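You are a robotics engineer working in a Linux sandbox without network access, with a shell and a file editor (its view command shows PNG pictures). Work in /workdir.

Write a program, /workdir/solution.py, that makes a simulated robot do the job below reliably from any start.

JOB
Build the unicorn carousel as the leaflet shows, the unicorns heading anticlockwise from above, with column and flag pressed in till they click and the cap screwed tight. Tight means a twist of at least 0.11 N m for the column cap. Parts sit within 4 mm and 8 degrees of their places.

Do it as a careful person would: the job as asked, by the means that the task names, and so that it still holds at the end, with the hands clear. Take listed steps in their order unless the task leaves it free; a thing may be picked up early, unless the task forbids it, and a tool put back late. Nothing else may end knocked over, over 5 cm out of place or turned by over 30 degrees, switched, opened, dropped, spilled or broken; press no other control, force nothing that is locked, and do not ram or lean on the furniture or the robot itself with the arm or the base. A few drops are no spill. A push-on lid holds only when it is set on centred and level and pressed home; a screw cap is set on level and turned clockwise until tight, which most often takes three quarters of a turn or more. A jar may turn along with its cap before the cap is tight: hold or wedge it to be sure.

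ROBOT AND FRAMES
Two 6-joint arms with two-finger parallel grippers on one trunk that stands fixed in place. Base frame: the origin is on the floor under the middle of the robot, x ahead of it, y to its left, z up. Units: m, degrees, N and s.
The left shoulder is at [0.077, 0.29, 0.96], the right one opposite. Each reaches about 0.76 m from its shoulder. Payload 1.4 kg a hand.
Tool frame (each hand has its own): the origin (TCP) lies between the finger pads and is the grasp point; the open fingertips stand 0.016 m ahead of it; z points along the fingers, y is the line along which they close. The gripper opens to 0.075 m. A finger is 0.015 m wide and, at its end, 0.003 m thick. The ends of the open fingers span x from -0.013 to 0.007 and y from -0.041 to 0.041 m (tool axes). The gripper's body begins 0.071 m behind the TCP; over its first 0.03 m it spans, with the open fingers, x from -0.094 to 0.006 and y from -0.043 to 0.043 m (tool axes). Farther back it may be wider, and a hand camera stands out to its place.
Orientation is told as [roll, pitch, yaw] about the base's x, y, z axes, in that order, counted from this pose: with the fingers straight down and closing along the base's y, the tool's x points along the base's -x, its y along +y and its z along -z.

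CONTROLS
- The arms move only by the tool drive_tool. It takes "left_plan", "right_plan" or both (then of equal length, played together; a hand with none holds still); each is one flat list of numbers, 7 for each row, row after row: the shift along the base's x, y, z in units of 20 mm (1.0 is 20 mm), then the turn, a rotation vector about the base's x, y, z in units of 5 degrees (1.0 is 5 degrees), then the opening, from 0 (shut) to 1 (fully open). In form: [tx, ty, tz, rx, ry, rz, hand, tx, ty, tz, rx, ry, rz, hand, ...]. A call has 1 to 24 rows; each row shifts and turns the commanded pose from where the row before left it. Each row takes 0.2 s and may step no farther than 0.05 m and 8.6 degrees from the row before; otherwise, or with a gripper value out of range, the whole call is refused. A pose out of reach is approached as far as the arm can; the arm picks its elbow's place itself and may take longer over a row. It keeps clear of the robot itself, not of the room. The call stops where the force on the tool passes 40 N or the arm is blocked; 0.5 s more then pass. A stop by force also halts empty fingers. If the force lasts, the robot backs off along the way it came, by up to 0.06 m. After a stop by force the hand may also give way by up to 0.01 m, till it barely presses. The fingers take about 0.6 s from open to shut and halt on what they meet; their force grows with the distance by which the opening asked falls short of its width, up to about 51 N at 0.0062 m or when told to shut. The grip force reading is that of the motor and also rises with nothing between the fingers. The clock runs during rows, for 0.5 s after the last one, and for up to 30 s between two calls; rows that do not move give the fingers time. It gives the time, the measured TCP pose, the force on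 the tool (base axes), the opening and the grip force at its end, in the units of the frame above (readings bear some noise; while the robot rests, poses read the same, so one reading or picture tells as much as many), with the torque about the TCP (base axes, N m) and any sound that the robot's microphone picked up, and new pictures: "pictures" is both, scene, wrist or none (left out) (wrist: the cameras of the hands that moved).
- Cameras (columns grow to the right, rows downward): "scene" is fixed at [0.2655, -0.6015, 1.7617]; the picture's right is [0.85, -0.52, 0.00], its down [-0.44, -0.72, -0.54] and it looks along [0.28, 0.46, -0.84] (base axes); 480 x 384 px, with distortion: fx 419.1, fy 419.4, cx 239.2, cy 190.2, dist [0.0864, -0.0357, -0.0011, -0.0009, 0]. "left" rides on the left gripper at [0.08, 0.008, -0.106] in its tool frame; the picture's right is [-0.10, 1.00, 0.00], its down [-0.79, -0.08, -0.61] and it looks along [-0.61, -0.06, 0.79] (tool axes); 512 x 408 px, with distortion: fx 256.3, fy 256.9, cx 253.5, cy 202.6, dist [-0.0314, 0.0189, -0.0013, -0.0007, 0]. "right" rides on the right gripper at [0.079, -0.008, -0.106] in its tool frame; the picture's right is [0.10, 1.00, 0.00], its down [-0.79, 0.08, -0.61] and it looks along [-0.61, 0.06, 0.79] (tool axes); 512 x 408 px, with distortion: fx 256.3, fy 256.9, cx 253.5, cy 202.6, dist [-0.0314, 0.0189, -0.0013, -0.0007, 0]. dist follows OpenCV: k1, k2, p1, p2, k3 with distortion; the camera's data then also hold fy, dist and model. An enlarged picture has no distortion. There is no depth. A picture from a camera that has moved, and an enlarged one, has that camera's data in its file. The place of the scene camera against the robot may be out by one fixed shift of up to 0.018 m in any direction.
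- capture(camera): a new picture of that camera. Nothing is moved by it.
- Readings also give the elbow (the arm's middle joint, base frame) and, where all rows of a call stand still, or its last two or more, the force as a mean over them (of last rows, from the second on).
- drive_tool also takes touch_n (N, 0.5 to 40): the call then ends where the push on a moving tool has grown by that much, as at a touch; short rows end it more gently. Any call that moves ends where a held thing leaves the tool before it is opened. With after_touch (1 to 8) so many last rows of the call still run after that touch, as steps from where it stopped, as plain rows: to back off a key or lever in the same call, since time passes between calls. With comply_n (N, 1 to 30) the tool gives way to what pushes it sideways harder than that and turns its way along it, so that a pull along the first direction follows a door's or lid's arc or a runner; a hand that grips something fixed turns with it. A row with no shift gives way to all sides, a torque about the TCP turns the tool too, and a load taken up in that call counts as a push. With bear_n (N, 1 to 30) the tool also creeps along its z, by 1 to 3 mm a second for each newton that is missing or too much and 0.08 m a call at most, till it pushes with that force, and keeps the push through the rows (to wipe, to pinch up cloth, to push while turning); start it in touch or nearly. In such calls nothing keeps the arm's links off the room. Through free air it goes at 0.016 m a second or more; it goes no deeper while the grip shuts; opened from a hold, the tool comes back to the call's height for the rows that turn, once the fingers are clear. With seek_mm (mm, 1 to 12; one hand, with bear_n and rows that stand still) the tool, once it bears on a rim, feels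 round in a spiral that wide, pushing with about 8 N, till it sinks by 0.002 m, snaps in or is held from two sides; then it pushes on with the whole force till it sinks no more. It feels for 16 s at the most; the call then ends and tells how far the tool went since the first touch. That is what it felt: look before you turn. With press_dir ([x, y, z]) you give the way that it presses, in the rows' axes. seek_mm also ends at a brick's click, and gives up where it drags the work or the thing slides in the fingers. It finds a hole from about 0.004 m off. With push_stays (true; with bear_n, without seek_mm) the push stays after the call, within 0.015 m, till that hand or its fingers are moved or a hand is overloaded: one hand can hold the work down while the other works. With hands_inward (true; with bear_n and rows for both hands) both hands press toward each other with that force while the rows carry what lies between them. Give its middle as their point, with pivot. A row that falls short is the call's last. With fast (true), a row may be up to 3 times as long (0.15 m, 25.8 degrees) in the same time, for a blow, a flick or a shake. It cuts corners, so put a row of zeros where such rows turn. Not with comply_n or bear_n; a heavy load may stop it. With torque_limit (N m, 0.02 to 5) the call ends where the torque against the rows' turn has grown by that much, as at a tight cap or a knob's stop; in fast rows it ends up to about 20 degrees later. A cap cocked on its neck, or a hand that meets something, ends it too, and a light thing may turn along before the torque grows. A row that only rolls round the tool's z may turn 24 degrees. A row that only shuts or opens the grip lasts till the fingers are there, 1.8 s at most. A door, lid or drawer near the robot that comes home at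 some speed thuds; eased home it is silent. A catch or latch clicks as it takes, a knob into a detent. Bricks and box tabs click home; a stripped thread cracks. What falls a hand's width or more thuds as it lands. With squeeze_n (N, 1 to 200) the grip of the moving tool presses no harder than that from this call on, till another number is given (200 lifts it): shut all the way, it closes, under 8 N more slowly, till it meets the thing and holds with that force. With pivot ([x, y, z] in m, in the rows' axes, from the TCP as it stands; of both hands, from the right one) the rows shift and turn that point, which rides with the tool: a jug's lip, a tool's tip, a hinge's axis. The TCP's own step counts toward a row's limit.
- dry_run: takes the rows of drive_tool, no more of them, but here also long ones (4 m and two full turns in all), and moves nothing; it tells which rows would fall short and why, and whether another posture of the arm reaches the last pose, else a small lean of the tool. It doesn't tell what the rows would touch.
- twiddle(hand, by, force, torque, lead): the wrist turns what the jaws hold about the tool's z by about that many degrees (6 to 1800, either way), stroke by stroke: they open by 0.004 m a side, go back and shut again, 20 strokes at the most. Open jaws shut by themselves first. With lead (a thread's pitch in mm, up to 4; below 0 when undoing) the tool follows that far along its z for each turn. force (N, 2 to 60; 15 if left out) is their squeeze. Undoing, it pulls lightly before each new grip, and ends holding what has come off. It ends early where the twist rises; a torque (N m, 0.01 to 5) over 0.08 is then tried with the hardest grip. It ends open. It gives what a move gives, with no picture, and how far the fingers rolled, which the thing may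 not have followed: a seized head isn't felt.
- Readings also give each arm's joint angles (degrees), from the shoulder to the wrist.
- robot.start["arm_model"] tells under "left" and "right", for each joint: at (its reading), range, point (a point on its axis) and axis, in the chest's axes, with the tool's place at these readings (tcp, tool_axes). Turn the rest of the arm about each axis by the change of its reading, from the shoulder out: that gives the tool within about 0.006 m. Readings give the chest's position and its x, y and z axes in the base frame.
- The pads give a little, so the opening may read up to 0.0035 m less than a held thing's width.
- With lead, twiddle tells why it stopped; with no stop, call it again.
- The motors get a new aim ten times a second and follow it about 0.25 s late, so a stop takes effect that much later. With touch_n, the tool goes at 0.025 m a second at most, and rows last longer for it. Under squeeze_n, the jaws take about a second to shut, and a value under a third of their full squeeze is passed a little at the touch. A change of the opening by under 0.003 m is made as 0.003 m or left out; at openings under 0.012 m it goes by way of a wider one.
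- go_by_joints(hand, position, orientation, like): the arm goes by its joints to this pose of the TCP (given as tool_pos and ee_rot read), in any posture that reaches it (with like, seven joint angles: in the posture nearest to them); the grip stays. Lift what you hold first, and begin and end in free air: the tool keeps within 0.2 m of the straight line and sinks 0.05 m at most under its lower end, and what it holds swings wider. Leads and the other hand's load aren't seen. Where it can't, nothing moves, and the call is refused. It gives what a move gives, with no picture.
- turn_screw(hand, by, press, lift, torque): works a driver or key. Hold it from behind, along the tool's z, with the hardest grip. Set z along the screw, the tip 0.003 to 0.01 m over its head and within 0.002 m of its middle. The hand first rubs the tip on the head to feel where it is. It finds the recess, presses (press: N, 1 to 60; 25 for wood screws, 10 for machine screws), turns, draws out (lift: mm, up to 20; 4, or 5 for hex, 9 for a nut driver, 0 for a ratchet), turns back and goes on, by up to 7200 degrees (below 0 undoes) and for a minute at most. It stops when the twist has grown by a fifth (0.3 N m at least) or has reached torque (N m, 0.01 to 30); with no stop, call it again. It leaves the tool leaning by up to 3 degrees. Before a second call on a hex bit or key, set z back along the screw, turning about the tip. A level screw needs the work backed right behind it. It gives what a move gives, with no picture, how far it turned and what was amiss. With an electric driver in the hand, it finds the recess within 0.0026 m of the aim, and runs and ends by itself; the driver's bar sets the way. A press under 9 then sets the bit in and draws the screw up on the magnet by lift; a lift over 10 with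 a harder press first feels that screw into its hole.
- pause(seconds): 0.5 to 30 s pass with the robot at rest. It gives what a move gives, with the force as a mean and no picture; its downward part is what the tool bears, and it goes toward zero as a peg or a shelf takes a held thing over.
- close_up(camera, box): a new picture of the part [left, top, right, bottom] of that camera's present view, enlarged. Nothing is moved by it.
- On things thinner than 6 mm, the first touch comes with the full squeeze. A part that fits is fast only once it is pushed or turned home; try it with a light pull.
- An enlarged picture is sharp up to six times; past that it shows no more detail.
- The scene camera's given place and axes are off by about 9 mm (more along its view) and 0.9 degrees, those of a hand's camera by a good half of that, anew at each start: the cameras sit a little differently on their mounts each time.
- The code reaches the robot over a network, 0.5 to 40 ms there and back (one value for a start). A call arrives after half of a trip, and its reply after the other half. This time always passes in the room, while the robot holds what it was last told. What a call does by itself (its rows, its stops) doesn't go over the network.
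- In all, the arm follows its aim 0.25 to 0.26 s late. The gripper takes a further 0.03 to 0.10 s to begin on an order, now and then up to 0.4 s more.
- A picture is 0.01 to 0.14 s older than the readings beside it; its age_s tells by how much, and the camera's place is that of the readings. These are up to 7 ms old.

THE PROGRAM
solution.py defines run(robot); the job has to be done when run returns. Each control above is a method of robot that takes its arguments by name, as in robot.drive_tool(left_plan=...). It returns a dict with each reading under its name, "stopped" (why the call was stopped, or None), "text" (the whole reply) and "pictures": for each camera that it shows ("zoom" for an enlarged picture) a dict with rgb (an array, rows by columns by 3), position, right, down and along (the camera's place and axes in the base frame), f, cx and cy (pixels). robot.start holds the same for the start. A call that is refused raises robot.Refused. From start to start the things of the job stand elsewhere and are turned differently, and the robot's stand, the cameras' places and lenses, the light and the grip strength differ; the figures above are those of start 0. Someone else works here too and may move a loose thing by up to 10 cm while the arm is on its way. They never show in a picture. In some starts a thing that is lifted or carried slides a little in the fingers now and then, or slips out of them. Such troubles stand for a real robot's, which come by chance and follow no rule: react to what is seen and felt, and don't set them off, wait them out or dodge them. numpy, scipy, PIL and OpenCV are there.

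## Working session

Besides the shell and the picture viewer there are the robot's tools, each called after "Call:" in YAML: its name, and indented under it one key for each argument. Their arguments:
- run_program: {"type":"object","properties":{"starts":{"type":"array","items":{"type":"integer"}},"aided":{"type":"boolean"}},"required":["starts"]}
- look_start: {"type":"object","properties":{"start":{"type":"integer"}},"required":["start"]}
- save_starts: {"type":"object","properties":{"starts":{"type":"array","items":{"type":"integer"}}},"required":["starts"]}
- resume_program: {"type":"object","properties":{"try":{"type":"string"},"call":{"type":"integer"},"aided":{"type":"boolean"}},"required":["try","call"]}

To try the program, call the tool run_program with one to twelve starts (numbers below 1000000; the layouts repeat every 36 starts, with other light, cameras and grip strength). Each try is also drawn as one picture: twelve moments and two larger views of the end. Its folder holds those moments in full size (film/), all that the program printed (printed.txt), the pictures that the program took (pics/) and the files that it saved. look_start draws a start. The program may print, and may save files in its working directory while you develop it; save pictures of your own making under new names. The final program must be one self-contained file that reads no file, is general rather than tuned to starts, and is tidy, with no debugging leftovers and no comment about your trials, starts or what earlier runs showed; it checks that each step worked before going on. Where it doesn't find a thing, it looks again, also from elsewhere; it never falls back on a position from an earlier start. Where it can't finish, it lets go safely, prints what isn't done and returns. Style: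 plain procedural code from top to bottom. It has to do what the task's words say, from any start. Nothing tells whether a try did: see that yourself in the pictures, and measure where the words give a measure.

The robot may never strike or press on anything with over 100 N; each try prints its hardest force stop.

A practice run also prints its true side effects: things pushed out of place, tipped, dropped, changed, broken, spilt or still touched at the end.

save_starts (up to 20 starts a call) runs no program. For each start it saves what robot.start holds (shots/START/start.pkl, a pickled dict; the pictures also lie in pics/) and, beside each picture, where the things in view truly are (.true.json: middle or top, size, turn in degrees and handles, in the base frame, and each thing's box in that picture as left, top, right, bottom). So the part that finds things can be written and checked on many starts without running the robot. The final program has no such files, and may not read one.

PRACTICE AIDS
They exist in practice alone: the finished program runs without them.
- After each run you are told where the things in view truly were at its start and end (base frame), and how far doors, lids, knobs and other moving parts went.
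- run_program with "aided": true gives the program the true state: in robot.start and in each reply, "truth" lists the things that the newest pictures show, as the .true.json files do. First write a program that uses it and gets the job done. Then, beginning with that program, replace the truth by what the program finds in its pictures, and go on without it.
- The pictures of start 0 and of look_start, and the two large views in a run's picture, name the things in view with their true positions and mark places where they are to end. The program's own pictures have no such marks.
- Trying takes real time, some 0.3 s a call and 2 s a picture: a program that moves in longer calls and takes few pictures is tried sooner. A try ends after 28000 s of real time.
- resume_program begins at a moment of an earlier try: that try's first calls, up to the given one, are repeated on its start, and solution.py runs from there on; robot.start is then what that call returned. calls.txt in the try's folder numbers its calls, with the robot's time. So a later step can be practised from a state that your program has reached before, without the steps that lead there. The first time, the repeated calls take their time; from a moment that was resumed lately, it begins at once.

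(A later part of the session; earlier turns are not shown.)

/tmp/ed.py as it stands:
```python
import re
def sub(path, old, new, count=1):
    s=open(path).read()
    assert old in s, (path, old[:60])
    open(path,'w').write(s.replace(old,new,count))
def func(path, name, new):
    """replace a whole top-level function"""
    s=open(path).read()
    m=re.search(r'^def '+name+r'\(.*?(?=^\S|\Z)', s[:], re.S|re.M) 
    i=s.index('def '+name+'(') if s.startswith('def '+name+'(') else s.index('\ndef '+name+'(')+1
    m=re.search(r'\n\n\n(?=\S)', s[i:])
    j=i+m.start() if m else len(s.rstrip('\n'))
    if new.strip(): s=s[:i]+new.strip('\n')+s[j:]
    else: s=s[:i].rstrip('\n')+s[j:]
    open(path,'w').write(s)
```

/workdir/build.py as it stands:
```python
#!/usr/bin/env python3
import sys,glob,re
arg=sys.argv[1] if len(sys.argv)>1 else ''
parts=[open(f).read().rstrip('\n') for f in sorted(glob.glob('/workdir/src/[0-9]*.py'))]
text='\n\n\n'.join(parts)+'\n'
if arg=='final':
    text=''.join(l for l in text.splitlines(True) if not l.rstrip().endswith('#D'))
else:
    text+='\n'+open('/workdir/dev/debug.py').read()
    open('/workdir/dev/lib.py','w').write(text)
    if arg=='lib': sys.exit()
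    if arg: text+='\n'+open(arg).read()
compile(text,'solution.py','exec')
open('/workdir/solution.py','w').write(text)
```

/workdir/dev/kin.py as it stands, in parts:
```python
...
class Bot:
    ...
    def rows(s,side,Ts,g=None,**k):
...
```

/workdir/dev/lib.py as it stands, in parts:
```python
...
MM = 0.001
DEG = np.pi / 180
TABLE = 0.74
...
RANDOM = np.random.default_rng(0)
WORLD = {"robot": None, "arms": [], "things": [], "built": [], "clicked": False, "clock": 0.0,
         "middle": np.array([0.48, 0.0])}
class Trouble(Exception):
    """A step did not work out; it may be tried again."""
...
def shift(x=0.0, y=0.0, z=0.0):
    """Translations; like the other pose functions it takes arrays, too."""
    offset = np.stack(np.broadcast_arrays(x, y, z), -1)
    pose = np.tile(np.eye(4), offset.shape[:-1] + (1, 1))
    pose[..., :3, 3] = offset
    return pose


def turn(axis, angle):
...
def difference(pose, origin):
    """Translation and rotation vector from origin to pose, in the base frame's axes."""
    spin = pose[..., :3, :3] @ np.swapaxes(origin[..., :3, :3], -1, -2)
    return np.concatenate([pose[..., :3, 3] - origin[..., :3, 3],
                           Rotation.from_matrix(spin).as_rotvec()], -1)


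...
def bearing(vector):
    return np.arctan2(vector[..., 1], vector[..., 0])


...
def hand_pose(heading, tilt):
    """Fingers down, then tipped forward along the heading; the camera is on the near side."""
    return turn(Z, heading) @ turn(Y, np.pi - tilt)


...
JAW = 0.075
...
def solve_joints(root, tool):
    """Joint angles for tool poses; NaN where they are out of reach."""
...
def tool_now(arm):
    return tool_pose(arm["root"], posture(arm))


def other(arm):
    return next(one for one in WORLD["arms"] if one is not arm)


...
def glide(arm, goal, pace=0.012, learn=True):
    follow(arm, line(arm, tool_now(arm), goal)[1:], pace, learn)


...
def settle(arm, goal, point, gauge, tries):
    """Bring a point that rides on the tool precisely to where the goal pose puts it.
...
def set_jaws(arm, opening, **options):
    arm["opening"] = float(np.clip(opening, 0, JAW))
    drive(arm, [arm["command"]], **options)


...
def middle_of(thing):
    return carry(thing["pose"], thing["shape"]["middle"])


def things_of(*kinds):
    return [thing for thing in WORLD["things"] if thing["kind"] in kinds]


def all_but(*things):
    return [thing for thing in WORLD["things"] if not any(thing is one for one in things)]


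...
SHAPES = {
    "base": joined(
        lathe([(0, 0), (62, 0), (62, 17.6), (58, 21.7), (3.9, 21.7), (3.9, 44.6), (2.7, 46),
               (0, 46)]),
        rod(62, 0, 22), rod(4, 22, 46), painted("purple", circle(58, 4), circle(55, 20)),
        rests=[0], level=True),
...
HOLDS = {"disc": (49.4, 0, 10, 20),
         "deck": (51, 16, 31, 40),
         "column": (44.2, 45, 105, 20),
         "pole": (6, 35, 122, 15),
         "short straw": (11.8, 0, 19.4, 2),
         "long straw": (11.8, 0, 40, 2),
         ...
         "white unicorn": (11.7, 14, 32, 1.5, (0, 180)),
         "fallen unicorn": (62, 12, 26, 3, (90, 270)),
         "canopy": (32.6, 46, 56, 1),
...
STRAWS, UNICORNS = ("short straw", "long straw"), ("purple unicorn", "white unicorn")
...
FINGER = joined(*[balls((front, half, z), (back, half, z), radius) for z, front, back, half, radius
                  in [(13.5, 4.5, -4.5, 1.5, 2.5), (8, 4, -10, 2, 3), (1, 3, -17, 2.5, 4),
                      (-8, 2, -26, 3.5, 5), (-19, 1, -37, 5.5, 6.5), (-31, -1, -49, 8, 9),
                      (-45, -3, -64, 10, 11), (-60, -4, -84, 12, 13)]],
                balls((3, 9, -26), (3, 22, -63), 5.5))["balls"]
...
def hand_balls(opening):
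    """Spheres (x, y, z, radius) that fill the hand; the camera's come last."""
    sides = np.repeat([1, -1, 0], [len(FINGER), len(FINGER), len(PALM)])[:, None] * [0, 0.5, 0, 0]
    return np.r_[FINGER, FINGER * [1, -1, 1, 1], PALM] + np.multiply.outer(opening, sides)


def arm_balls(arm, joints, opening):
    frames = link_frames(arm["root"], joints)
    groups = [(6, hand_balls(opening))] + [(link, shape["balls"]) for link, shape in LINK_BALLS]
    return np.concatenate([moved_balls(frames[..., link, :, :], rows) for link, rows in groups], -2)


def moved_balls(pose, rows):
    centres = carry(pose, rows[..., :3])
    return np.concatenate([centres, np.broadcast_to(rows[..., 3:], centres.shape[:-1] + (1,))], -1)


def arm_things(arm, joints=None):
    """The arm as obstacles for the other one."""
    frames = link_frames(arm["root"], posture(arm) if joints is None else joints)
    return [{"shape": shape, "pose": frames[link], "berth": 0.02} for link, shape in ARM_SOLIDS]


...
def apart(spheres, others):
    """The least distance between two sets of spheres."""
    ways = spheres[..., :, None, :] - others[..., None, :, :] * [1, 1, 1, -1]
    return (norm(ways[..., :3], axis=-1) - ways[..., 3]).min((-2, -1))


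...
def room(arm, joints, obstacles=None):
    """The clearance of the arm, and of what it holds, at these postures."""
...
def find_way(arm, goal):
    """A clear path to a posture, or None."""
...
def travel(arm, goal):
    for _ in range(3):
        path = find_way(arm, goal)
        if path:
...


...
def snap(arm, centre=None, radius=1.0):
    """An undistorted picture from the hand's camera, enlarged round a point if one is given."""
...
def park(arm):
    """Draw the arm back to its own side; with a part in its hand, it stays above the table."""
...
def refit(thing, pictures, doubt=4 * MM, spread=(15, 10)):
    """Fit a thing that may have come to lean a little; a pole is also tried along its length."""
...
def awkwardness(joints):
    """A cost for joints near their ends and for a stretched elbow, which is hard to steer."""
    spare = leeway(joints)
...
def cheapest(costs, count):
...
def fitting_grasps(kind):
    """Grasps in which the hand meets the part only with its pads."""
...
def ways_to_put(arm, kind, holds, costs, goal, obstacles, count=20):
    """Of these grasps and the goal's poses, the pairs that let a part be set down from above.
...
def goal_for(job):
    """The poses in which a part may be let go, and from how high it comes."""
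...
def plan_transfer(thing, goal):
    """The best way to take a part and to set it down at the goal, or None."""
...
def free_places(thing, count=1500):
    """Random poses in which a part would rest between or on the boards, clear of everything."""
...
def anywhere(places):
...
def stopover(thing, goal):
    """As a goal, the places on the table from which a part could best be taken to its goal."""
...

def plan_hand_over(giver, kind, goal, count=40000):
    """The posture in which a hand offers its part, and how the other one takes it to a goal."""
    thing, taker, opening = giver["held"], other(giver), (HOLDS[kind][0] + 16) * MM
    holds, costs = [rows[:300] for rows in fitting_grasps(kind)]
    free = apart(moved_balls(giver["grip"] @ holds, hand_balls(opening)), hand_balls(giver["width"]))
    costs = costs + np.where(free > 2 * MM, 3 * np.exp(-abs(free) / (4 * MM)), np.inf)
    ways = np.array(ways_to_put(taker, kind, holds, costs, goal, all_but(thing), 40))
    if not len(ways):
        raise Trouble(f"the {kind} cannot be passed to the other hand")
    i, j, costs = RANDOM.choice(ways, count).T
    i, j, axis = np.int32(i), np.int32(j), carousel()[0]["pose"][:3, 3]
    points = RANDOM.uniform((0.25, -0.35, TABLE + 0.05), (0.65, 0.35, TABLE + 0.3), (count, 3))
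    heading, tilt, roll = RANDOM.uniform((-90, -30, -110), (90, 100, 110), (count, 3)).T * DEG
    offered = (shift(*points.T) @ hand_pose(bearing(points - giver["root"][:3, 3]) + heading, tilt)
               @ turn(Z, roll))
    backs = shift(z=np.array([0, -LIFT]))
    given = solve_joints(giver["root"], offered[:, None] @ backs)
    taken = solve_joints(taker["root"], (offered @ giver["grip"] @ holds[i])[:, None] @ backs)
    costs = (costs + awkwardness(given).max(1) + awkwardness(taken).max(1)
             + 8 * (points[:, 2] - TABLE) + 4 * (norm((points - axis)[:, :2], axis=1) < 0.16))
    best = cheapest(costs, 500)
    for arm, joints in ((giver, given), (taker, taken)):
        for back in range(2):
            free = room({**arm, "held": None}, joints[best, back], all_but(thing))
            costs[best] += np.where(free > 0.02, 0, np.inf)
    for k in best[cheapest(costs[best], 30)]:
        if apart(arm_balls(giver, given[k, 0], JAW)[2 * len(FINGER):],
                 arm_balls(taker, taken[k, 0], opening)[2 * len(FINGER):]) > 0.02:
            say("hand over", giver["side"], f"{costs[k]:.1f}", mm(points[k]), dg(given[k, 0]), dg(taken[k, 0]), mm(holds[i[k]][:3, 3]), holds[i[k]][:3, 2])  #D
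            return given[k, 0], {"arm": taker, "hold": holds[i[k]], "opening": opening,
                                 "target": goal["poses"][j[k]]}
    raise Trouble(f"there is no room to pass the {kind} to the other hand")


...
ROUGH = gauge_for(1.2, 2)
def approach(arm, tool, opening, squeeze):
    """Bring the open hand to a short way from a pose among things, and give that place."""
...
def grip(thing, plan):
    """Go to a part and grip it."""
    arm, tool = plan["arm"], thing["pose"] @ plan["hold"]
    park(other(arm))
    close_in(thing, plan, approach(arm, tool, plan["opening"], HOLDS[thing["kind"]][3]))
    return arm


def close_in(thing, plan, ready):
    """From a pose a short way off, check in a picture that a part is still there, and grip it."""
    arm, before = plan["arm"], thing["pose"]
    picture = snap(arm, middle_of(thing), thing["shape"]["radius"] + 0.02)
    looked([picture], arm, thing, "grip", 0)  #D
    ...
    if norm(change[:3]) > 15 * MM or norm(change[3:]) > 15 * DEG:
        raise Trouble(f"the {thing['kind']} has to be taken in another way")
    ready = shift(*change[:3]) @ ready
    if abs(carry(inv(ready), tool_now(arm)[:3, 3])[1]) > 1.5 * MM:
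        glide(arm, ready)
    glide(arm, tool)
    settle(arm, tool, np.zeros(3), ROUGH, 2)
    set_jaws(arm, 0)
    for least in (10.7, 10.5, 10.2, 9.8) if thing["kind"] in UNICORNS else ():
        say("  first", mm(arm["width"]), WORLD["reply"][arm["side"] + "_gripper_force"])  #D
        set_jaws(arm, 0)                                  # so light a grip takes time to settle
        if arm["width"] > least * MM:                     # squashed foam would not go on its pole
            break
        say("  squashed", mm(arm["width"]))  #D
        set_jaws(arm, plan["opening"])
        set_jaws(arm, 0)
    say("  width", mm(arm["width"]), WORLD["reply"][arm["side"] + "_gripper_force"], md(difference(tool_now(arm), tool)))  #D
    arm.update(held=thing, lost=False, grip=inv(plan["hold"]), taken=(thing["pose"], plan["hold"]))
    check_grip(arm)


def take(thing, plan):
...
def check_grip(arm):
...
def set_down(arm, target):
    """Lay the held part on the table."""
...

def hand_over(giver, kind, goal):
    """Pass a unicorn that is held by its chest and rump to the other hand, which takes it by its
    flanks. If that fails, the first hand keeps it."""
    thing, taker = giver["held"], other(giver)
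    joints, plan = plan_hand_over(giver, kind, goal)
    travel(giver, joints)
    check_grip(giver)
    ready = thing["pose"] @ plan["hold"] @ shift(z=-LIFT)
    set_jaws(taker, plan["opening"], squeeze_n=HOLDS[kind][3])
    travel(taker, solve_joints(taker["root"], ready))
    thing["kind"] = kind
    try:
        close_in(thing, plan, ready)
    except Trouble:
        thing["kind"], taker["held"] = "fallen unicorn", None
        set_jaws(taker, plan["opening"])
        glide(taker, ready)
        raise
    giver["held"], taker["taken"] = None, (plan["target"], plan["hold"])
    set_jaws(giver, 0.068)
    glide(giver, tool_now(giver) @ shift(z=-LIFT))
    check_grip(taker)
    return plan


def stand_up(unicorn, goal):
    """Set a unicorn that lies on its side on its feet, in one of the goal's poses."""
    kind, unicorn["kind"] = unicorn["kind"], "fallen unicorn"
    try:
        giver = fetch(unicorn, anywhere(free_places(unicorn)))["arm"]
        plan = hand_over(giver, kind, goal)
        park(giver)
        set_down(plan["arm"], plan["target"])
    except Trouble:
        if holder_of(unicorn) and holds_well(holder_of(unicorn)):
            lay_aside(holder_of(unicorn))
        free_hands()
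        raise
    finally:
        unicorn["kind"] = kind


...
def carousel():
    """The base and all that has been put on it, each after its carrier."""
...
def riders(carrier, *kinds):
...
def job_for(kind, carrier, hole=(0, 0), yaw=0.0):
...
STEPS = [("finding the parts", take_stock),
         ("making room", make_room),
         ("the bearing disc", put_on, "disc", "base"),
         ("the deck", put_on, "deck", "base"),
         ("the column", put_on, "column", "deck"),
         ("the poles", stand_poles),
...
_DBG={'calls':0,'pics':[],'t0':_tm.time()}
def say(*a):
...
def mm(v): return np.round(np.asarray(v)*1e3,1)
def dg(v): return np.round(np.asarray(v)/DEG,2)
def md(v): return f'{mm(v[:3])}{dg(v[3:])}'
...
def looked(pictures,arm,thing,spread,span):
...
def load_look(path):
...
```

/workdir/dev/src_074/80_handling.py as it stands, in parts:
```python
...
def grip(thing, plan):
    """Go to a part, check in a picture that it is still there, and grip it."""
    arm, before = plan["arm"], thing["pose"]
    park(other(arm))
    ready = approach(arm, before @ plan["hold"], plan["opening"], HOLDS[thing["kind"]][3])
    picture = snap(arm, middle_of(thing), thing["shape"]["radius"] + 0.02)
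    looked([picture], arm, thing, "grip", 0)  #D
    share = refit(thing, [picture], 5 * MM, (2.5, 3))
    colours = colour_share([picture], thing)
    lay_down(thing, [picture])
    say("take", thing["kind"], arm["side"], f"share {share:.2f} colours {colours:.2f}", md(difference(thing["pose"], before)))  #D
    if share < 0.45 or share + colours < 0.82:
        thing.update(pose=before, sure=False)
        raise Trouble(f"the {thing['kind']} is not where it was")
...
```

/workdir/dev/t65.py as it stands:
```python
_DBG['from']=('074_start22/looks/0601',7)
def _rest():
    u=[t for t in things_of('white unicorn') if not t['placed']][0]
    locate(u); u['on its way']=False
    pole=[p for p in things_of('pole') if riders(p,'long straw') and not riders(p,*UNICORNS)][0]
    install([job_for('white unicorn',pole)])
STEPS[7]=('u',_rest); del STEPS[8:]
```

```bash
cd /workdir; python3 - <<'E'
import sys; sys.path.insert(0,'/workdir/dev')
from ed import *
p='src/80_handling.py'
sub(p,'''    """Go to a part and grip it."""
    arm, tool = plan["arm"], thing["pose"] @ plan["hold"]
    park(other(arm))
    close_in(thing, plan, approach(arm, tool, plan["opening"], HOLDS[thing["kind"]][3]))
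    return arm


def close_in(thing, plan, ready):
    """From a pose a short way off, check in a picture that a part is still there, and grip it."""
    arm, before = plan["arm"], thing["pose"]
    picture''','''    """Go to a part, check in a picture that it is still there, and grip it."""
    arm, before = plan["arm"], thing["pose"]
    park(other(arm))
    ready = approach(arm, before @ plan["hold"], plan["opening"], HOLDS[thing["kind"]][3])
    picture''')
sub(p,'''    for least in (10.7, 10.5, 10.2, 9.8) if thing["kind"] in UNICORNS else ():
''','''    for least in (10.7, 10.5, 10.2, 9.8) if "unicorn" in thing["kind"] else ():
''')
sub(p,'''taken=(thing["pose"], plan["hold"]))
    check_grip(arm)
''','''taken=(thing["pose"], plan["hold"]))
    check_grip(arm)
    return arm
''')
func(p,'hand_over','''def hand_over(giver, kind, goal):
    """Pass a unicorn that is held by its chest and rump to the other hand, which takes it by its
    flanks. Gives the goal's pose in which that hand can set it down."""
    thing, taker = giver["held"], other(giver)
    joints, hold, target = plan_hand_over(giver, kind, goal)
    travel(giver, joints)
    check_grip(giver)
    set_jaws(taker, 0.032, squeeze_n=6)
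    travel(taker, solve_joints(taker["root"], thing["pose"] @ hold @ shift(z=-0.1)))
    glide(taker, thing["pose"] @ hold @ shift(z=-0.035))
    picture, before = snap(taker, middle_of(thing), 0.06), thing["pose"]
    looked([picture], taker, thing, "grip", 0)  #D
    share = refit(thing, [picture], 5 * MM, (2.5, 3))
    say("pass", f"{share:.2f}", md(difference(thing["pose"], before)))  #D
    tool = (thing["pose"] if share > 0.35 else before) @ hold
    glide(taker, tool @ shift(z=-0.025))
    glide(taker, tool)
    settle(taker, tool, np.zeros(3), ROUGH, 2)
    for arm, opening in ((taker, 0), (taker, 0), (giver, 0.062), (taker, 0)):
        set_jaws(arm, opening)
        say("  widths", mm(taker["width"]), mm(giver["width"]), WORLD["reply"][taker["side"] + "_gripper_force"])  #D
    giver["held"], thing["kind"] = None, kind
    taker.update(held=thing, lost=False, grip=inv(hold), taken=(target, hold))
    glide(giver, tool_now(giver) @ shift(z=-0.1))
    check_grip(taker)
    return target
''')
sub(p,'''        plan = hand_over(giver, kind, goal)
        park(giver)
        set_down(plan["arm"], plan["target"])
''','''        target = hand_over(giver, kind, goal)
        park(giver)
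        set_down(other(giver), target)
''')
p='src/75_plans.py'
func(p,'plan_hand_over','''def plan_hand_over(giver, kind, goal, count=40000):
    """The posture in which a hand offers its part, the other one's grasp and the part's goal."""
    thing, taker, jaws = giver["held"], other(giver), hand_balls(0.032)
    holds, costs = [rows[:300] for rows in fitting_grasps(kind)]
    free = apart(moved_balls(giver["grip"] @ holds, jaws), hand_balls(giver["width"]))
    costs = costs + np.where(free > 2 * MM, 3 * np.exp(-abs(free) / (4 * MM)), np.inf)
    ways = np.array(ways_to_put(taker, kind, holds, costs, goal, all_but(thing), 40))
    if not len(ways):
        raise Trouble(f"the {kind} cannot be passed to the other hand")
    i, j, costs = RANDOM.choice(ways, count).T
    i, j, axis = np.int32(i), np.int32(j), carousel()[0]["pose"][:3, 3]
    points = RANDOM.uniform((0.25, -0.25, TABLE + 0.05), (0.65, 0.25, TABLE + 0.3), (count, 3))
    heading, tilt, roll = RANDOM.uniform((-90, -30, -110), (90, 100, 110), (count, 3)).T * DEG
    offered = (shift(*points.T) @ hand_pose(bearing(points - giver["root"][:3, 3]) + heading, tilt)
               @ turn(Z, roll))
    backs = shift(z=np.array([0, -0.05, -0.1]))
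    given = solve_joints(giver["root"], offered[:, None] @ backs)
    taken = solve_joints(taker["root"], (offered @ giver["grip"] @ holds[i])[:, None] @ backs)
    costs = (costs + awkwardness(given).max(1) + awkwardness(taken).max(1)
             + 8 * (points[:, 2] - TABLE) + 4 * (norm((points - axis)[:, :2], axis=1) < 0.16))
    best = cheapest(costs, 500)
    for (arm, joints), back in itertools.product(((giver, given), (taker, taken)), range(3)):
        free = room({**arm, "held": None}, joints[best, back], all_but(thing))
        costs[best] += np.where(free > 0.025, 0, np.inf)
    for k in best[cheapest(costs[best], 60)]:
        if (apart(arm_balls(giver, given[k, 0], JAW)[2 * len(FINGER):],
                  arm_balls(taker, taken[k, 0], 0.032)[2 * len(FINGER):]) > 0.02
                and room(taker, taken[k, 2:], arm_things(giver, given[k, 0]))[0] > 0.012):
            say("hand over", giver["side"], f"{costs[k]:.1f}", mm(points[k]), dg(given[k, 0]), dg(taken[k, 0]), mm(holds[i[k]][:3, 3]), holds[i[k]][:3, 2])  #D
            return given[k, 0], holds[i[k]], goal["poses"][j[k]]
    raise Trouble(f"there is no room to pass the {kind} to the other hand")
''')
sub('src/45_parts.py','"fallen unicorn": (62, 12, 26, 3, (90, 270))','"fallen unicorn": (62, 12, 26, 5, (90, 270))')
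E
cat > dev/t64.py <<'E'
from lib import *
from lib import _DBG
import lib,time
_DBG['draw']=0;_DBG['looks']=0; lib.say=print
for n in (24,50,74,147,197,238):
    P,arm,thing,spread,span=load_look(f'../runs/075_start22/looks/{n:04d}.pkl')
    thing['shape']=SHAPES['white unicorn'];thing['kind']='white unicorn'
    pole=[p for p in things_of('pole') if riders(p,'long straw')][0]
    job=job_for('white unicorn',pole)
    t=time.time()
    goal=stopover(thing,goal_for(job))
    thing['kind']='fallen unicorn'
    p=plan_transfer(thing,anywhere(free_places(thing)))
    if not p: print(n,'no plan');continue
    g=p['arm'];g.update(held=thing,grip=inv(p['hold']),width=.048)
    try:
        joints,hold,target=plan_hand_over(g,'white unicorn',goal)
        g['read']=joints;thing['pose']=tool_now(g)@g['grip'];k=other(g);k['width']=.032
        far=solve_joints(k['root'],thing['pose']@hold@shift(z=-.1))
        print('room',mm(room(k,far[None])),[find_way(k,far) is not None for _ in range(2)])
    except Trouble as e: print(e)
    print('time',time.time()-t)
E
./build.py lib; ./py t64.py 2>&1 | tail -30
```

```text
plan fallen unicorn left 2.5
hand over left 3.3 [463.2 233.7 962.1] [ 15.61  23.05 121.69 -12.27  68.73 -68.95] [ 58.01  47.76  95.09 -57.25  24.08  13.35] [-5.9  0.  31.8] [ 0.4   0.   -0.92]
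room [25.1] [True, True]
time 2.1430859565734863
plan fallen unicorn left 0.3
hand over left 3.4 [ 614.1   50.  1024.5] [-11.65  37.97  89.23 -20.83  33.44 -98.86] [ 26.42  40.51  94.55 -51.28 -15.33  15.08] [-6.4  0.  31.3] [ 0.42  0.   -0.91]
room [40.] [True, True]
time 1.278153896331787
plan fallen unicorn left 0.5
hand over left 3.4 [453.5 240.3 976.8] [ 16.39  24.11 106.81  26.18  68.69 -43.94] [ 62.31  50.16  88.46 -54.76  38.28  15.72] [-6.4  0.  31.3] [ 0.42  0.   -0.91]
room [34.2] [True, True]
time 1.3342156410217285
plan fallen unicorn left 0.5
hand over left 2.5 [553.5  88.3 843. ] [-12.17  46.96  81.11  19.79  46.01  43.09] [ 21.2   75.61  61.26 -23.91 -62.29  70.77] [-5.9  0.  31.8] [ 0.4   0.   -0.92]
room [28.9] [True, True]
time 1.4424400329589844
plan fallen unicorn left 3.3
hand over left 4.4 [381.1 245.9 985.8] [  1.49  -3.   109.79  46.45  18.41  -9.92] [  67.1    40.33  100.6   -38.5    13.19 -106.55] [-6.   0.  28.8] [ 0.79  0.   -0.62]
room [25.6] [True, True]
time 1.4110498428344727
plan fallen unicorn left 0.4
hand over left 3.2 [ 363.5 -217.4  903.3] [ -64.35   41.68  107.73  -38.44  -32.89 -106.24] [-20.64  20.04 131.67  38.85 -62.16  98.4 ] [-6.4  0.  31.3] [ 0.42  0.   -0.91]
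room [40.] [True, True]
time 0.9929189682006836
```

```bash
cd /workdir; python3 - <<'E'
import sys; sys.path.insert(0,'/workdir/dev')
from ed import *
p='src/80_handling.py'
sub(p,'''(giver, 0.062), (taker, 0)):
        set_jaws(arm, opening)
''','''(giver, 0.062), (taker, 0)):
        try:
            set_jaws(arm, opening)
        except Stopped as trouble:                        # it may leave the first hand early
            report(trouble)
''')
E
cat >> dev/t65.py <<'E'
_rep=report
def report(t):
    _rep(t);_DBG['m']=_DBG.get('m',0)+1
    if _DBG['m']>4: raise RuntimeError('enough')
E
./build.py dev/t65.py
```

```text
(no output)
```

Call:
resume_program:
  try: "074_start22"
  call: 601

```text
start 22: the program ran to its end; ended at 1325 s after 79 calls; force stops 0; side effects: none; picture: runs/076_start22/film.png
truly, at the start (base frame, m): carousel base middle [0.414, 0.062, 0.763], turned -78.0 degrees; bearing disc middle [0.372, -0.124, 0.754], turned 144.0 degrees; carousel deck middle [0.564, -0.303, 0.764], turned 59.0 degrees; carousel pole middle [0.374, -0.181, 0.811], turned -91.0 degrees; long straw middle [0.459, -0.054, 0.76], turned -99.0 degrees; foam unicorn middle [0.331, 0.483, 0.779], turned 175.0 degrees; carousel pole middle [0.373, -0.231, 0.811], turned -91.0 degrees; short straw middle [0.549, -0.157, 0.758], turned 22.0 degrees; foam unicorn middle [0.326, 0.433, 0.779], turned 175.0 degrees; carousel pole middle [0.373, -0.281, 0.811], turned -91.0 degrees; long straw middle [0.309, -0.421, 0.76], turned -40.0 degrees; foam unicorn middle [0.322, 0.383, 0.779], turned 175.0 degrees; carousel pole middle [0.372, -0.331, 0.811], turned -91.0 degrees; short straw middle [0.252, -0.167, 0.749], turned -35.0 degrees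; foam unicorn middle [0.317, 0.333, 0.779], turned 175.0 degrees; striped canopy middle [0.548, 0.453, 0.775], turned 77.0 degrees
truly, at the end (base frame, m): carousel base middle [0.414, 0.063, 0.763], turned -78.0 degrees; carousel deck middle [0.413, 0.062, 0.787], turned 51.0 degrees; carousel pole middle [0.378, 0.019, 0.837], turned -24.0 degrees; long straw middle [0.37, 0.098, 0.807], turned -153.0 degrees; foam unicorn middle [0.331, 0.484, 0.779], turned 174.0 degrees; carousel pole middle [0.37, 0.098, 0.837], turned -53.0 degrees; short straw middle [0.378, 0.019, 0.796], turned -2.0 degrees; foam unicorn middle [0.326, 0.454, 0.755], turned -170.0 degrees; carousel pole middle [0.449, 0.106, 0.837], turned -119.0 degrees; long straw middle [0.457, 0.027, 0.807], turned 93.0 degrees; foam unicorn middle [0.457, 0.028, 0.843], turned 49.0 degrees; carousel pole middle [0.457, 0.027, 0.837], turned 43.0 degrees; short straw middle [0.449, 0.106, 0.796], turned -22.0 degrees; foam unicorn middle [0.448, 0.107, 0.822], turned 142.0 degrees; striped canopy middle [0.549, 0.453, 0.775], turned 77.0 degrees; roof crown middle [0.588, -0.012, 0.752], turned 129.0 degrees
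The carousel is built.
```

```bash
cd /workdir; ./lg 076_start22 "settled|axle|poles |aim |look |gap " 220
```

```text
[4|1163] recognise white unicorn share 0.68 colours 0.44 [300.1 418.1 755.4] lean 88.2 moved 40.8
[4|1163] choose white unicorn 6.4 0.0
[4|1163] PUT white unicorn real 8 MB 277
[4|1163] plan fallen unicorn left 2.9
[7|1174] take fallen unicorn left share 0.68 colours 0.90 [1.2 0.8 1.1][-1.55  3.59 -0.54]
[11|1184]   first 44.6 2.5
[12|1185]   width 43.6 3.1 [-0.3  0.7 -0. ][ 0.44 -0.12 -0.08]
[13|1187] hand over left 3.4 [595.4   2.4 970.4] [ -17.98   44.37   98.11  -42.51   26.73 -105.46] [ 16.38  43.99  99.87 -58.89 -41.38  17.01] [-5.5  0.  30.1] [ 0.37  0.   -0.93]
[20|1208] pass 0.51 [ 3.5 -1.6 -1.8][-1.04  2.6   6.14]
[24|1219]   widths 7.3 50.6 22.8
[25|1220]   widths 7.3 50.8 22.5
[26|1221]   widths 7.3 61.8 22.0
[27|1222]   widths 7.3 61.8 22.4
[38|1253] recognise white unicorn share 0.67 colours 0.91 [ 491.8 -261.8  779.4] lean 0.1 moved 6.0
[38|1253] plan white unicorn right 0.6
[41|1260] take white unicorn right share 0.62 colours 0.48 [-1.6  4.3  0.2][-0.25  0.66  0.35]
[43|1266]   first 9.4 5.3
[44|1267]   squashed 9.4
[46|1270]   first 11.8 2.4
[47|1271]   width 11.8 1.7 [2.4 0.4 0.2][ 0.23 -0.44  0.24]
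[50|1283] watch seen 0.92 1.00 across 0.89 [-307.8   45.6  167.3]
[50|1283] right [39.01 20.59 98.17 18.51 -8.8  -8.25]
[55|1286] in hand 0.36/0.69 0.33/0.70 0.34/0.68 [0. 0. 0.][0. 0. 0.]
[60|1294] in hand 0.33/0.67 0.32/0.67 0.32/0.67 [0. 0. 0.][0. 0. 0.]
[61|1298] plunge -4.9 [ 0.    0.78  0.1  -0.09  0.    0.37] [-3.5  -2.3   0.9  -0.03 -0.04  0.03]
[63|1298] engage [-0.14  0.7  -4.21] aimed [-0.1  0.9] landed [-0.3  0.7]
[64|1302] lower 0.0 1.8 [ 0.9 -1.2  1.8][-0.05  0.03 -0.24] [ 3.    1.    1.7  -0.01  0.11  0.03]
[66|1302] in hand 0.34/0.67 0.35/0.71 0.32/0.67 [-0.5  0.7 -0.3][0.54 1.11 1.43]
[66|1302] thread [-0.31 -0.35  0.97]
[67|1306] lower 0.0 -0.9 [ 0.3 -1.9 -0.9][-0.37  0.24 -0.17] [-0.2  -1.4   2.1  -0.09  0.07  0.1 ]
[69|1306] thread [-1.52 -0.68  0.17]
[73|1311] thread [-0.94 -0.36 -2.33]
[77|1316] ON share 0.79 colours 0.74 of 0.79 [-1.1  0.9  1.1][ 0.08 -0.78 -2.05]
[77|1316] saved w13
[77|1316] saved s08
[79|1325] saved end
```

```bash
cd /workdir; sed -i 's/"fallen unicorn": (62, 12/"fallen unicorn": (60, 12/' src/45_parts.py; cat > dev/t66.py <<'E'
del STEPS[3:]
E
./build.py dev/t66.py
```

```text
(no output)
```

Call:
run_program:
  starts: [25]

```text
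start 25: the program ran to its end; ended at 826 s after 347 calls; force stops 0; side effects: none; picture: runs/077_start25/film.png
truly, at the start (base frame, m): carousel base middle [0.55, 0.122, 0.763], turned -101.0 degrees; bearing disc middle [0.793, -0.182, 0.745], turned 26.0 degrees; carousel deck middle [0.605, -0.313, 0.764], turned 151.0 degrees; carousel pole middle [0.477, -0.127, 0.811], turned -90.0 degrees; long straw middle [0.368, 0.058, 0.76], turned 173.0 degrees; foam unicorn middle [0.439, 0.473, 0.779], turned -171.0 degrees; carousel pole middle [0.477, -0.177, 0.811], turned -90.0 degrees; short straw middle [0.43, -0.01, 0.749], turned 38.0 degrees; foam unicorn middle [0.447, 0.423, 0.779], turned -171.0 degrees; carousel pole middle [0.477, -0.227, 0.811], turned -90.0 degrees; long straw middle [0.374, -0.278, 0.76], turned -109.0 degrees; foam unicorn middle [0.456, 0.374, 0.779], turned -171.0 degrees; carousel pole middle [0.477, -0.277, 0.811], turned -90.0 degrees; short straw middle [0.53, -0.036, 0.749], turned 72.0 degrees; foam unicorn middle [0.464, 0.325, 0.779], turned -171.0 degrees; striped canopy middle [0.663, 0.456, 0.777], turned -157.0 degrees
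truly, at the end (base frame, m): carousel base middle [0.551, 0.122, 0.763], turned -101.0 degrees; bearing disc middle [0.551, 0.122, 0.767], turned 99.0 degrees; carousel deck middle [0.605, -0.313, 0.764], turned 151.0 degrees; carousel pole middle [0.477, -0.127, 0.811], turned -90.0 degrees; long straw middle [0.368, 0.058, 0.76], turned 173.0 degrees; foam unicorn middle [0.439, 0.473, 0.779], turned -171.0 degrees; carousel pole middle [0.477, -0.177, 0.811], turned -90.0 degrees; short straw middle [0.43, -0.01, 0.749], turned 38.0 degrees; foam unicorn middle [0.447, 0.423, 0.779], turned -171.0 degrees; carousel pole middle [0.477, -0.227, 0.811], turned -90.0 degrees; long straw middle [0.374, -0.278, 0.76], turned -109.0 degrees; foam unicorn middle [0.456, 0.374, 0.779], turned -171.0 degrees; carousel pole middle [0.477, -0.277, 0.811], turned -90.0 degrees; short straw middle [0.53, -0.036, 0.749], turned 72.0 degrees; foam unicorn middle [0.464, 0.325, 0.779], turned -171.0 degrees; striped canopy middle [0.663, 0.456, 0.777], turned -157.0 degrees
At 697 s: the disc cannot be taken.
The carousel is built.
```

```bash
cd /workdir; ./lg 077_start25 "settled|axle|poles |aim |look |gap " 220
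```

```text
[27|54] cal left 0 [2.  2.  0.8 0.9 1.3 0.6 1.6 1.  1.8] [2.9 0. ] [157.7  161.12 167.89]
[49|114] cal right 0 [2.  2.  0.8 0.9 1.3 0.6 1.6 1.  1.8 1.2 1.8 2.  1.2 0.5 1.2 0.9 2.4 1. ] [3.1 3.3] [151.87 150.54 153.  ]
[83|186] leaflet 0.93 [839.4 105.8 874.6]
[88|199] recognise deck share 0.76 colours 1.00 [ 607.  -317.   764.6] lean 0.1 moved 3.8
[96|226] recognise canopy share 0.86 colours 0.57 [671.  452.4 776.5] lean 0.1 moved 5.5
[101|239] recognise column share 0.89 colours 0.39 [647.7 -17.2 763.1] lean 90.9 moved 75.9
[101|239] board 0.88 [ 544.1 -203.9  743.7]
[101|239] board 0.89 [558.3 386.6 743.5]
[101|239] pole board 0.88 -0.55
[101|239] unicorn board 0.87 9.05
[101|239] purple [ 4.57 -1.56  2.87 -0.99]
[106|254] recognise disc share 0.86 colours 0.95 [ 794.6 -188.3  746.4] lean 0.3 moved 3.6
[112|272] recognise cap share 0.82 colours 0.92 [500.  232.2 759.1] lean 25.3 moved 8.6
[117|283] recognise crown share 0.87 colours 0.95 [557.5 289.9 760.7] lean 0.2 moved 18.6
[122|294] recognise flag share 0.81 colours 0.95 [686.3  99.4 743. ] lean 90.2 moved 4.3
[126|305] recognise long straw share 0.90 colours 0.91 [373.7  56.3 759.5] lean 0.0 moved 1.1
[133|325] recognise short straw share 0.81 colours 0.76 [434.7 -12.2 747.9] lean 0.7 moved 2.8
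[138|337] recognise long straw share 0.88 colours 0.90 [ 376.9 -279.8  760.2] lean 0.2 moved 1.0
[144|353] recognise short straw share 0.85 colours 0.83 [534.1 -38.2 747.5] lean 0.2 moved 4.1
[144|353] saved s01
[144|353] room canopy 0.5
[144|353] room cap 1.0
[144|353] room crown 0.3
[144|353] room flag inf
[144|353] shove left 8.2 [ 13.  -34.5   2.6] [-27.2  59.3   0. ] [ 0.6  -0.49 -0.63] [0. 9. 6. 0. 0.] [-17.84  75.13  52.56   4.88  16.2   54.01]
[163|418] recognise flag share 0.79 colours 0.93 [655.7 141.2 742.9] lean 90.1 moved 12.8
[163|418] plan flag left 4.6
[166|427] take flag left share 0.86 colours 0.82 [-0.5 -0.4 -0. ][-0.01 -0.07  0.04]
[169|433]   width 10.8 28.1 [ 0.2 -1.5  1.9][-0.5   0.08 -1.01]
[180|459] recognise flag share 0.85 colours 0.95 [438.2  47.5 743.8] lean 96.9 moved 2.1
[180|459] plan flag left 0.8
[184|468] take flag left share 0.81 colours 0.85 [ 0.7 -0.2  0. ][-0.1   0.42 -0.2 ]
[187|474]   width 10.6 29.1 [-1.  -0.9 -1.4][-0.08 -0.03  0.3 ]
[196|496] recognise flag share 0.83 colours 0.88 [564.3 381.  752.6] lean 96.9 moved 2.3
[196|496] room long straw 0.2
[196|496] room short straw 0.2
[196|496] room long straw 0.2
[196|496] room short straw 0.3
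[196|496] saved s02
[196|496] PUT disc real 188 MB 707
[196|496] shove right 20.6 [ 0.5 -0.6 11.4] [-64.4  -0.8  -9. ] [ 0.68  0.48 -0.55] [12. 12.  0.  0.  0.] [   5.88   89.9    28.71    8.96  -24.43 -105.68]
[213|552] recognise disc share 0.88 colours 0.99 [ 742.7 -188.1  747.2] lean 0.3 moved 14.2
[213|552] shove right 11.0 [11.2 40.1  0.4] [-15.  -52.1   0. ] [ 0.69  0.38 -0.61] [ 0. 12. 12. 12. 12.] [ 12.57  78.93  48.4    2.16 -12.93 -79.78]
[227|589] recognise disc share 0.86 colours 0.99 [ 750.4 -225.4  746.7] lean 0.5 moved 16.8
[227|589] shove right 11.5 [ 23.7 -38.1   0.1] [-34.5  60.5   0. ] [ 0.75 -0.23 -0.62] [ 0. 12. 12. 12.  9.] [ 3.5  80.74 44.73  5.22 15.87 87.14]
[240|625] recognise disc share 0.87 colours 0.88 [ 745.4 -177.8  746.7] lean 0.1 moved 18.7
[240|625] shove right 10.9 [15.1 39.1 -0.4] [-22.5 -55.    0. ] [ 0.74  0.31 -0.6 ] [ 0. 12. 12. 12. 12.] [ 14.9   80.82  47.93  -1.03  -6.41 -90.49]
[253|661] recognise disc share 0.85 colours 0.98 [ 750.5 -221.6  746.3] lean 0.3 moved 20.3
[253|661] shove right 12.9 [24.4 29.8  5.6] [-34.7 -35.3  -6. ] [ 0.8   0.11 -0.59] [ 6. 12. 12. 12. 12.] [ 13.11  84.25  39.42   3.46   3.98 -81.2 ]
[266|697] recognise disc share 0.79 colours 1.00 [ 724.9 -254.1  745.9] lean 0.3 moved 12.5
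[266|697] MISHAP the disc cannot be taken
[279|730] recognise disc share 0.89 colours 0.99 [ 723.8 -254.6  746.6] lean 0.4 moved 2.2
[279|730] plan disc right 6.5
[282|737] take disc right share 0.89 colours 0.68 [ 0.5 -3.8 -0.1][-0.24  0.35 -0.  ]
[286|746]   width 49.0 16.6 [-1.1 -0.4 -1.2][ 0.33  0.18 -0.56]
[289|757] watch seen 1.00 1.00 across 0.90 [-253.9  104.3   64.7]
[289|757] right [40.51 63.73 54.64 18.64 -0.06  0.2 ]
[305|778] plunge -2.6 [ 0.    0.21  0.46 -0.03  0.    0.  ] [-4.7  -3.7   2.4  -0.06  0.07 -0.05]
[307|778] engage [-0.45 -1.08 -2.06] aimed [ 0.4 -0.2] landed [-1.2 -0.2]
[308|780] plunge -2.1 [ 0.    0.01  0.01 -0.03 -0.    0.  ] [-0.3   0.5   2.1  -0.08  0.07  0.  ]
[310|780] engage [-0.42 -1.13 -2.16] aimed [ 0.4 -0.2] landed [-1.2 -0.2]
[311|782] lower 0.0 7.4 [4.2 3.4 7.4][ 0.71 -0.75  0.01] [-8.3  -6.8   0.5  -0.01 -0.01  0.02]
[313|782] engage [2.55 4.03 0.36]
[328|801] plunge -1.8 [ 0.    0.27  0.05 -0.   -0.    0.  ] [-1.5  -0.8   2.7  -0.01  0.    0.05]
[330|801] engage [ 0.22  0.13 -1.19] aimed [ 0.6 -0.2] landed [ 0.2 -0.1]
[331|803] plunge -2.6 [ 0.    0.11  0.04 -0.01  0.    0.  ] [ 0.   -1.2   3.   -0.03 -0.02 -0.02]
[333|803] engage [ 0.11 -0.08 -2.21] aimed [ 0.6 -0.2] landed [-0.  -0.1]
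[334|805] lower 0.0 -0.7 [ 0.1 -0.2 -0.7][ 0.06  0.22 -0.01] [ 4.7   4.   -0.6  -0.02  0.08  0.02]
[336|805] engage [-0.04 -0.35 -8.87]
[337|808] lower 1 -1.0 [-0.6 -0.9 -1. ][ 0.06  0.03 -0.01] [ 0.6   1.2   3.3  -0.04  0.1   0.  ]
[339|808] seat 1 [0.3  0.02 0.01]
[343|812] ON share 0.92 colours 0.97 of 0.97 [0.3 0.2 0.8][ 0.05 -0.52 -4.4 ]
[343|812] saved w01
[343|812] saved s03
[347|826] saved end
```

```bash
cd /workdir; ./build.py; rm -rf dev/src_078; cp -r src dev/src_078
```

```text
(no output)
```

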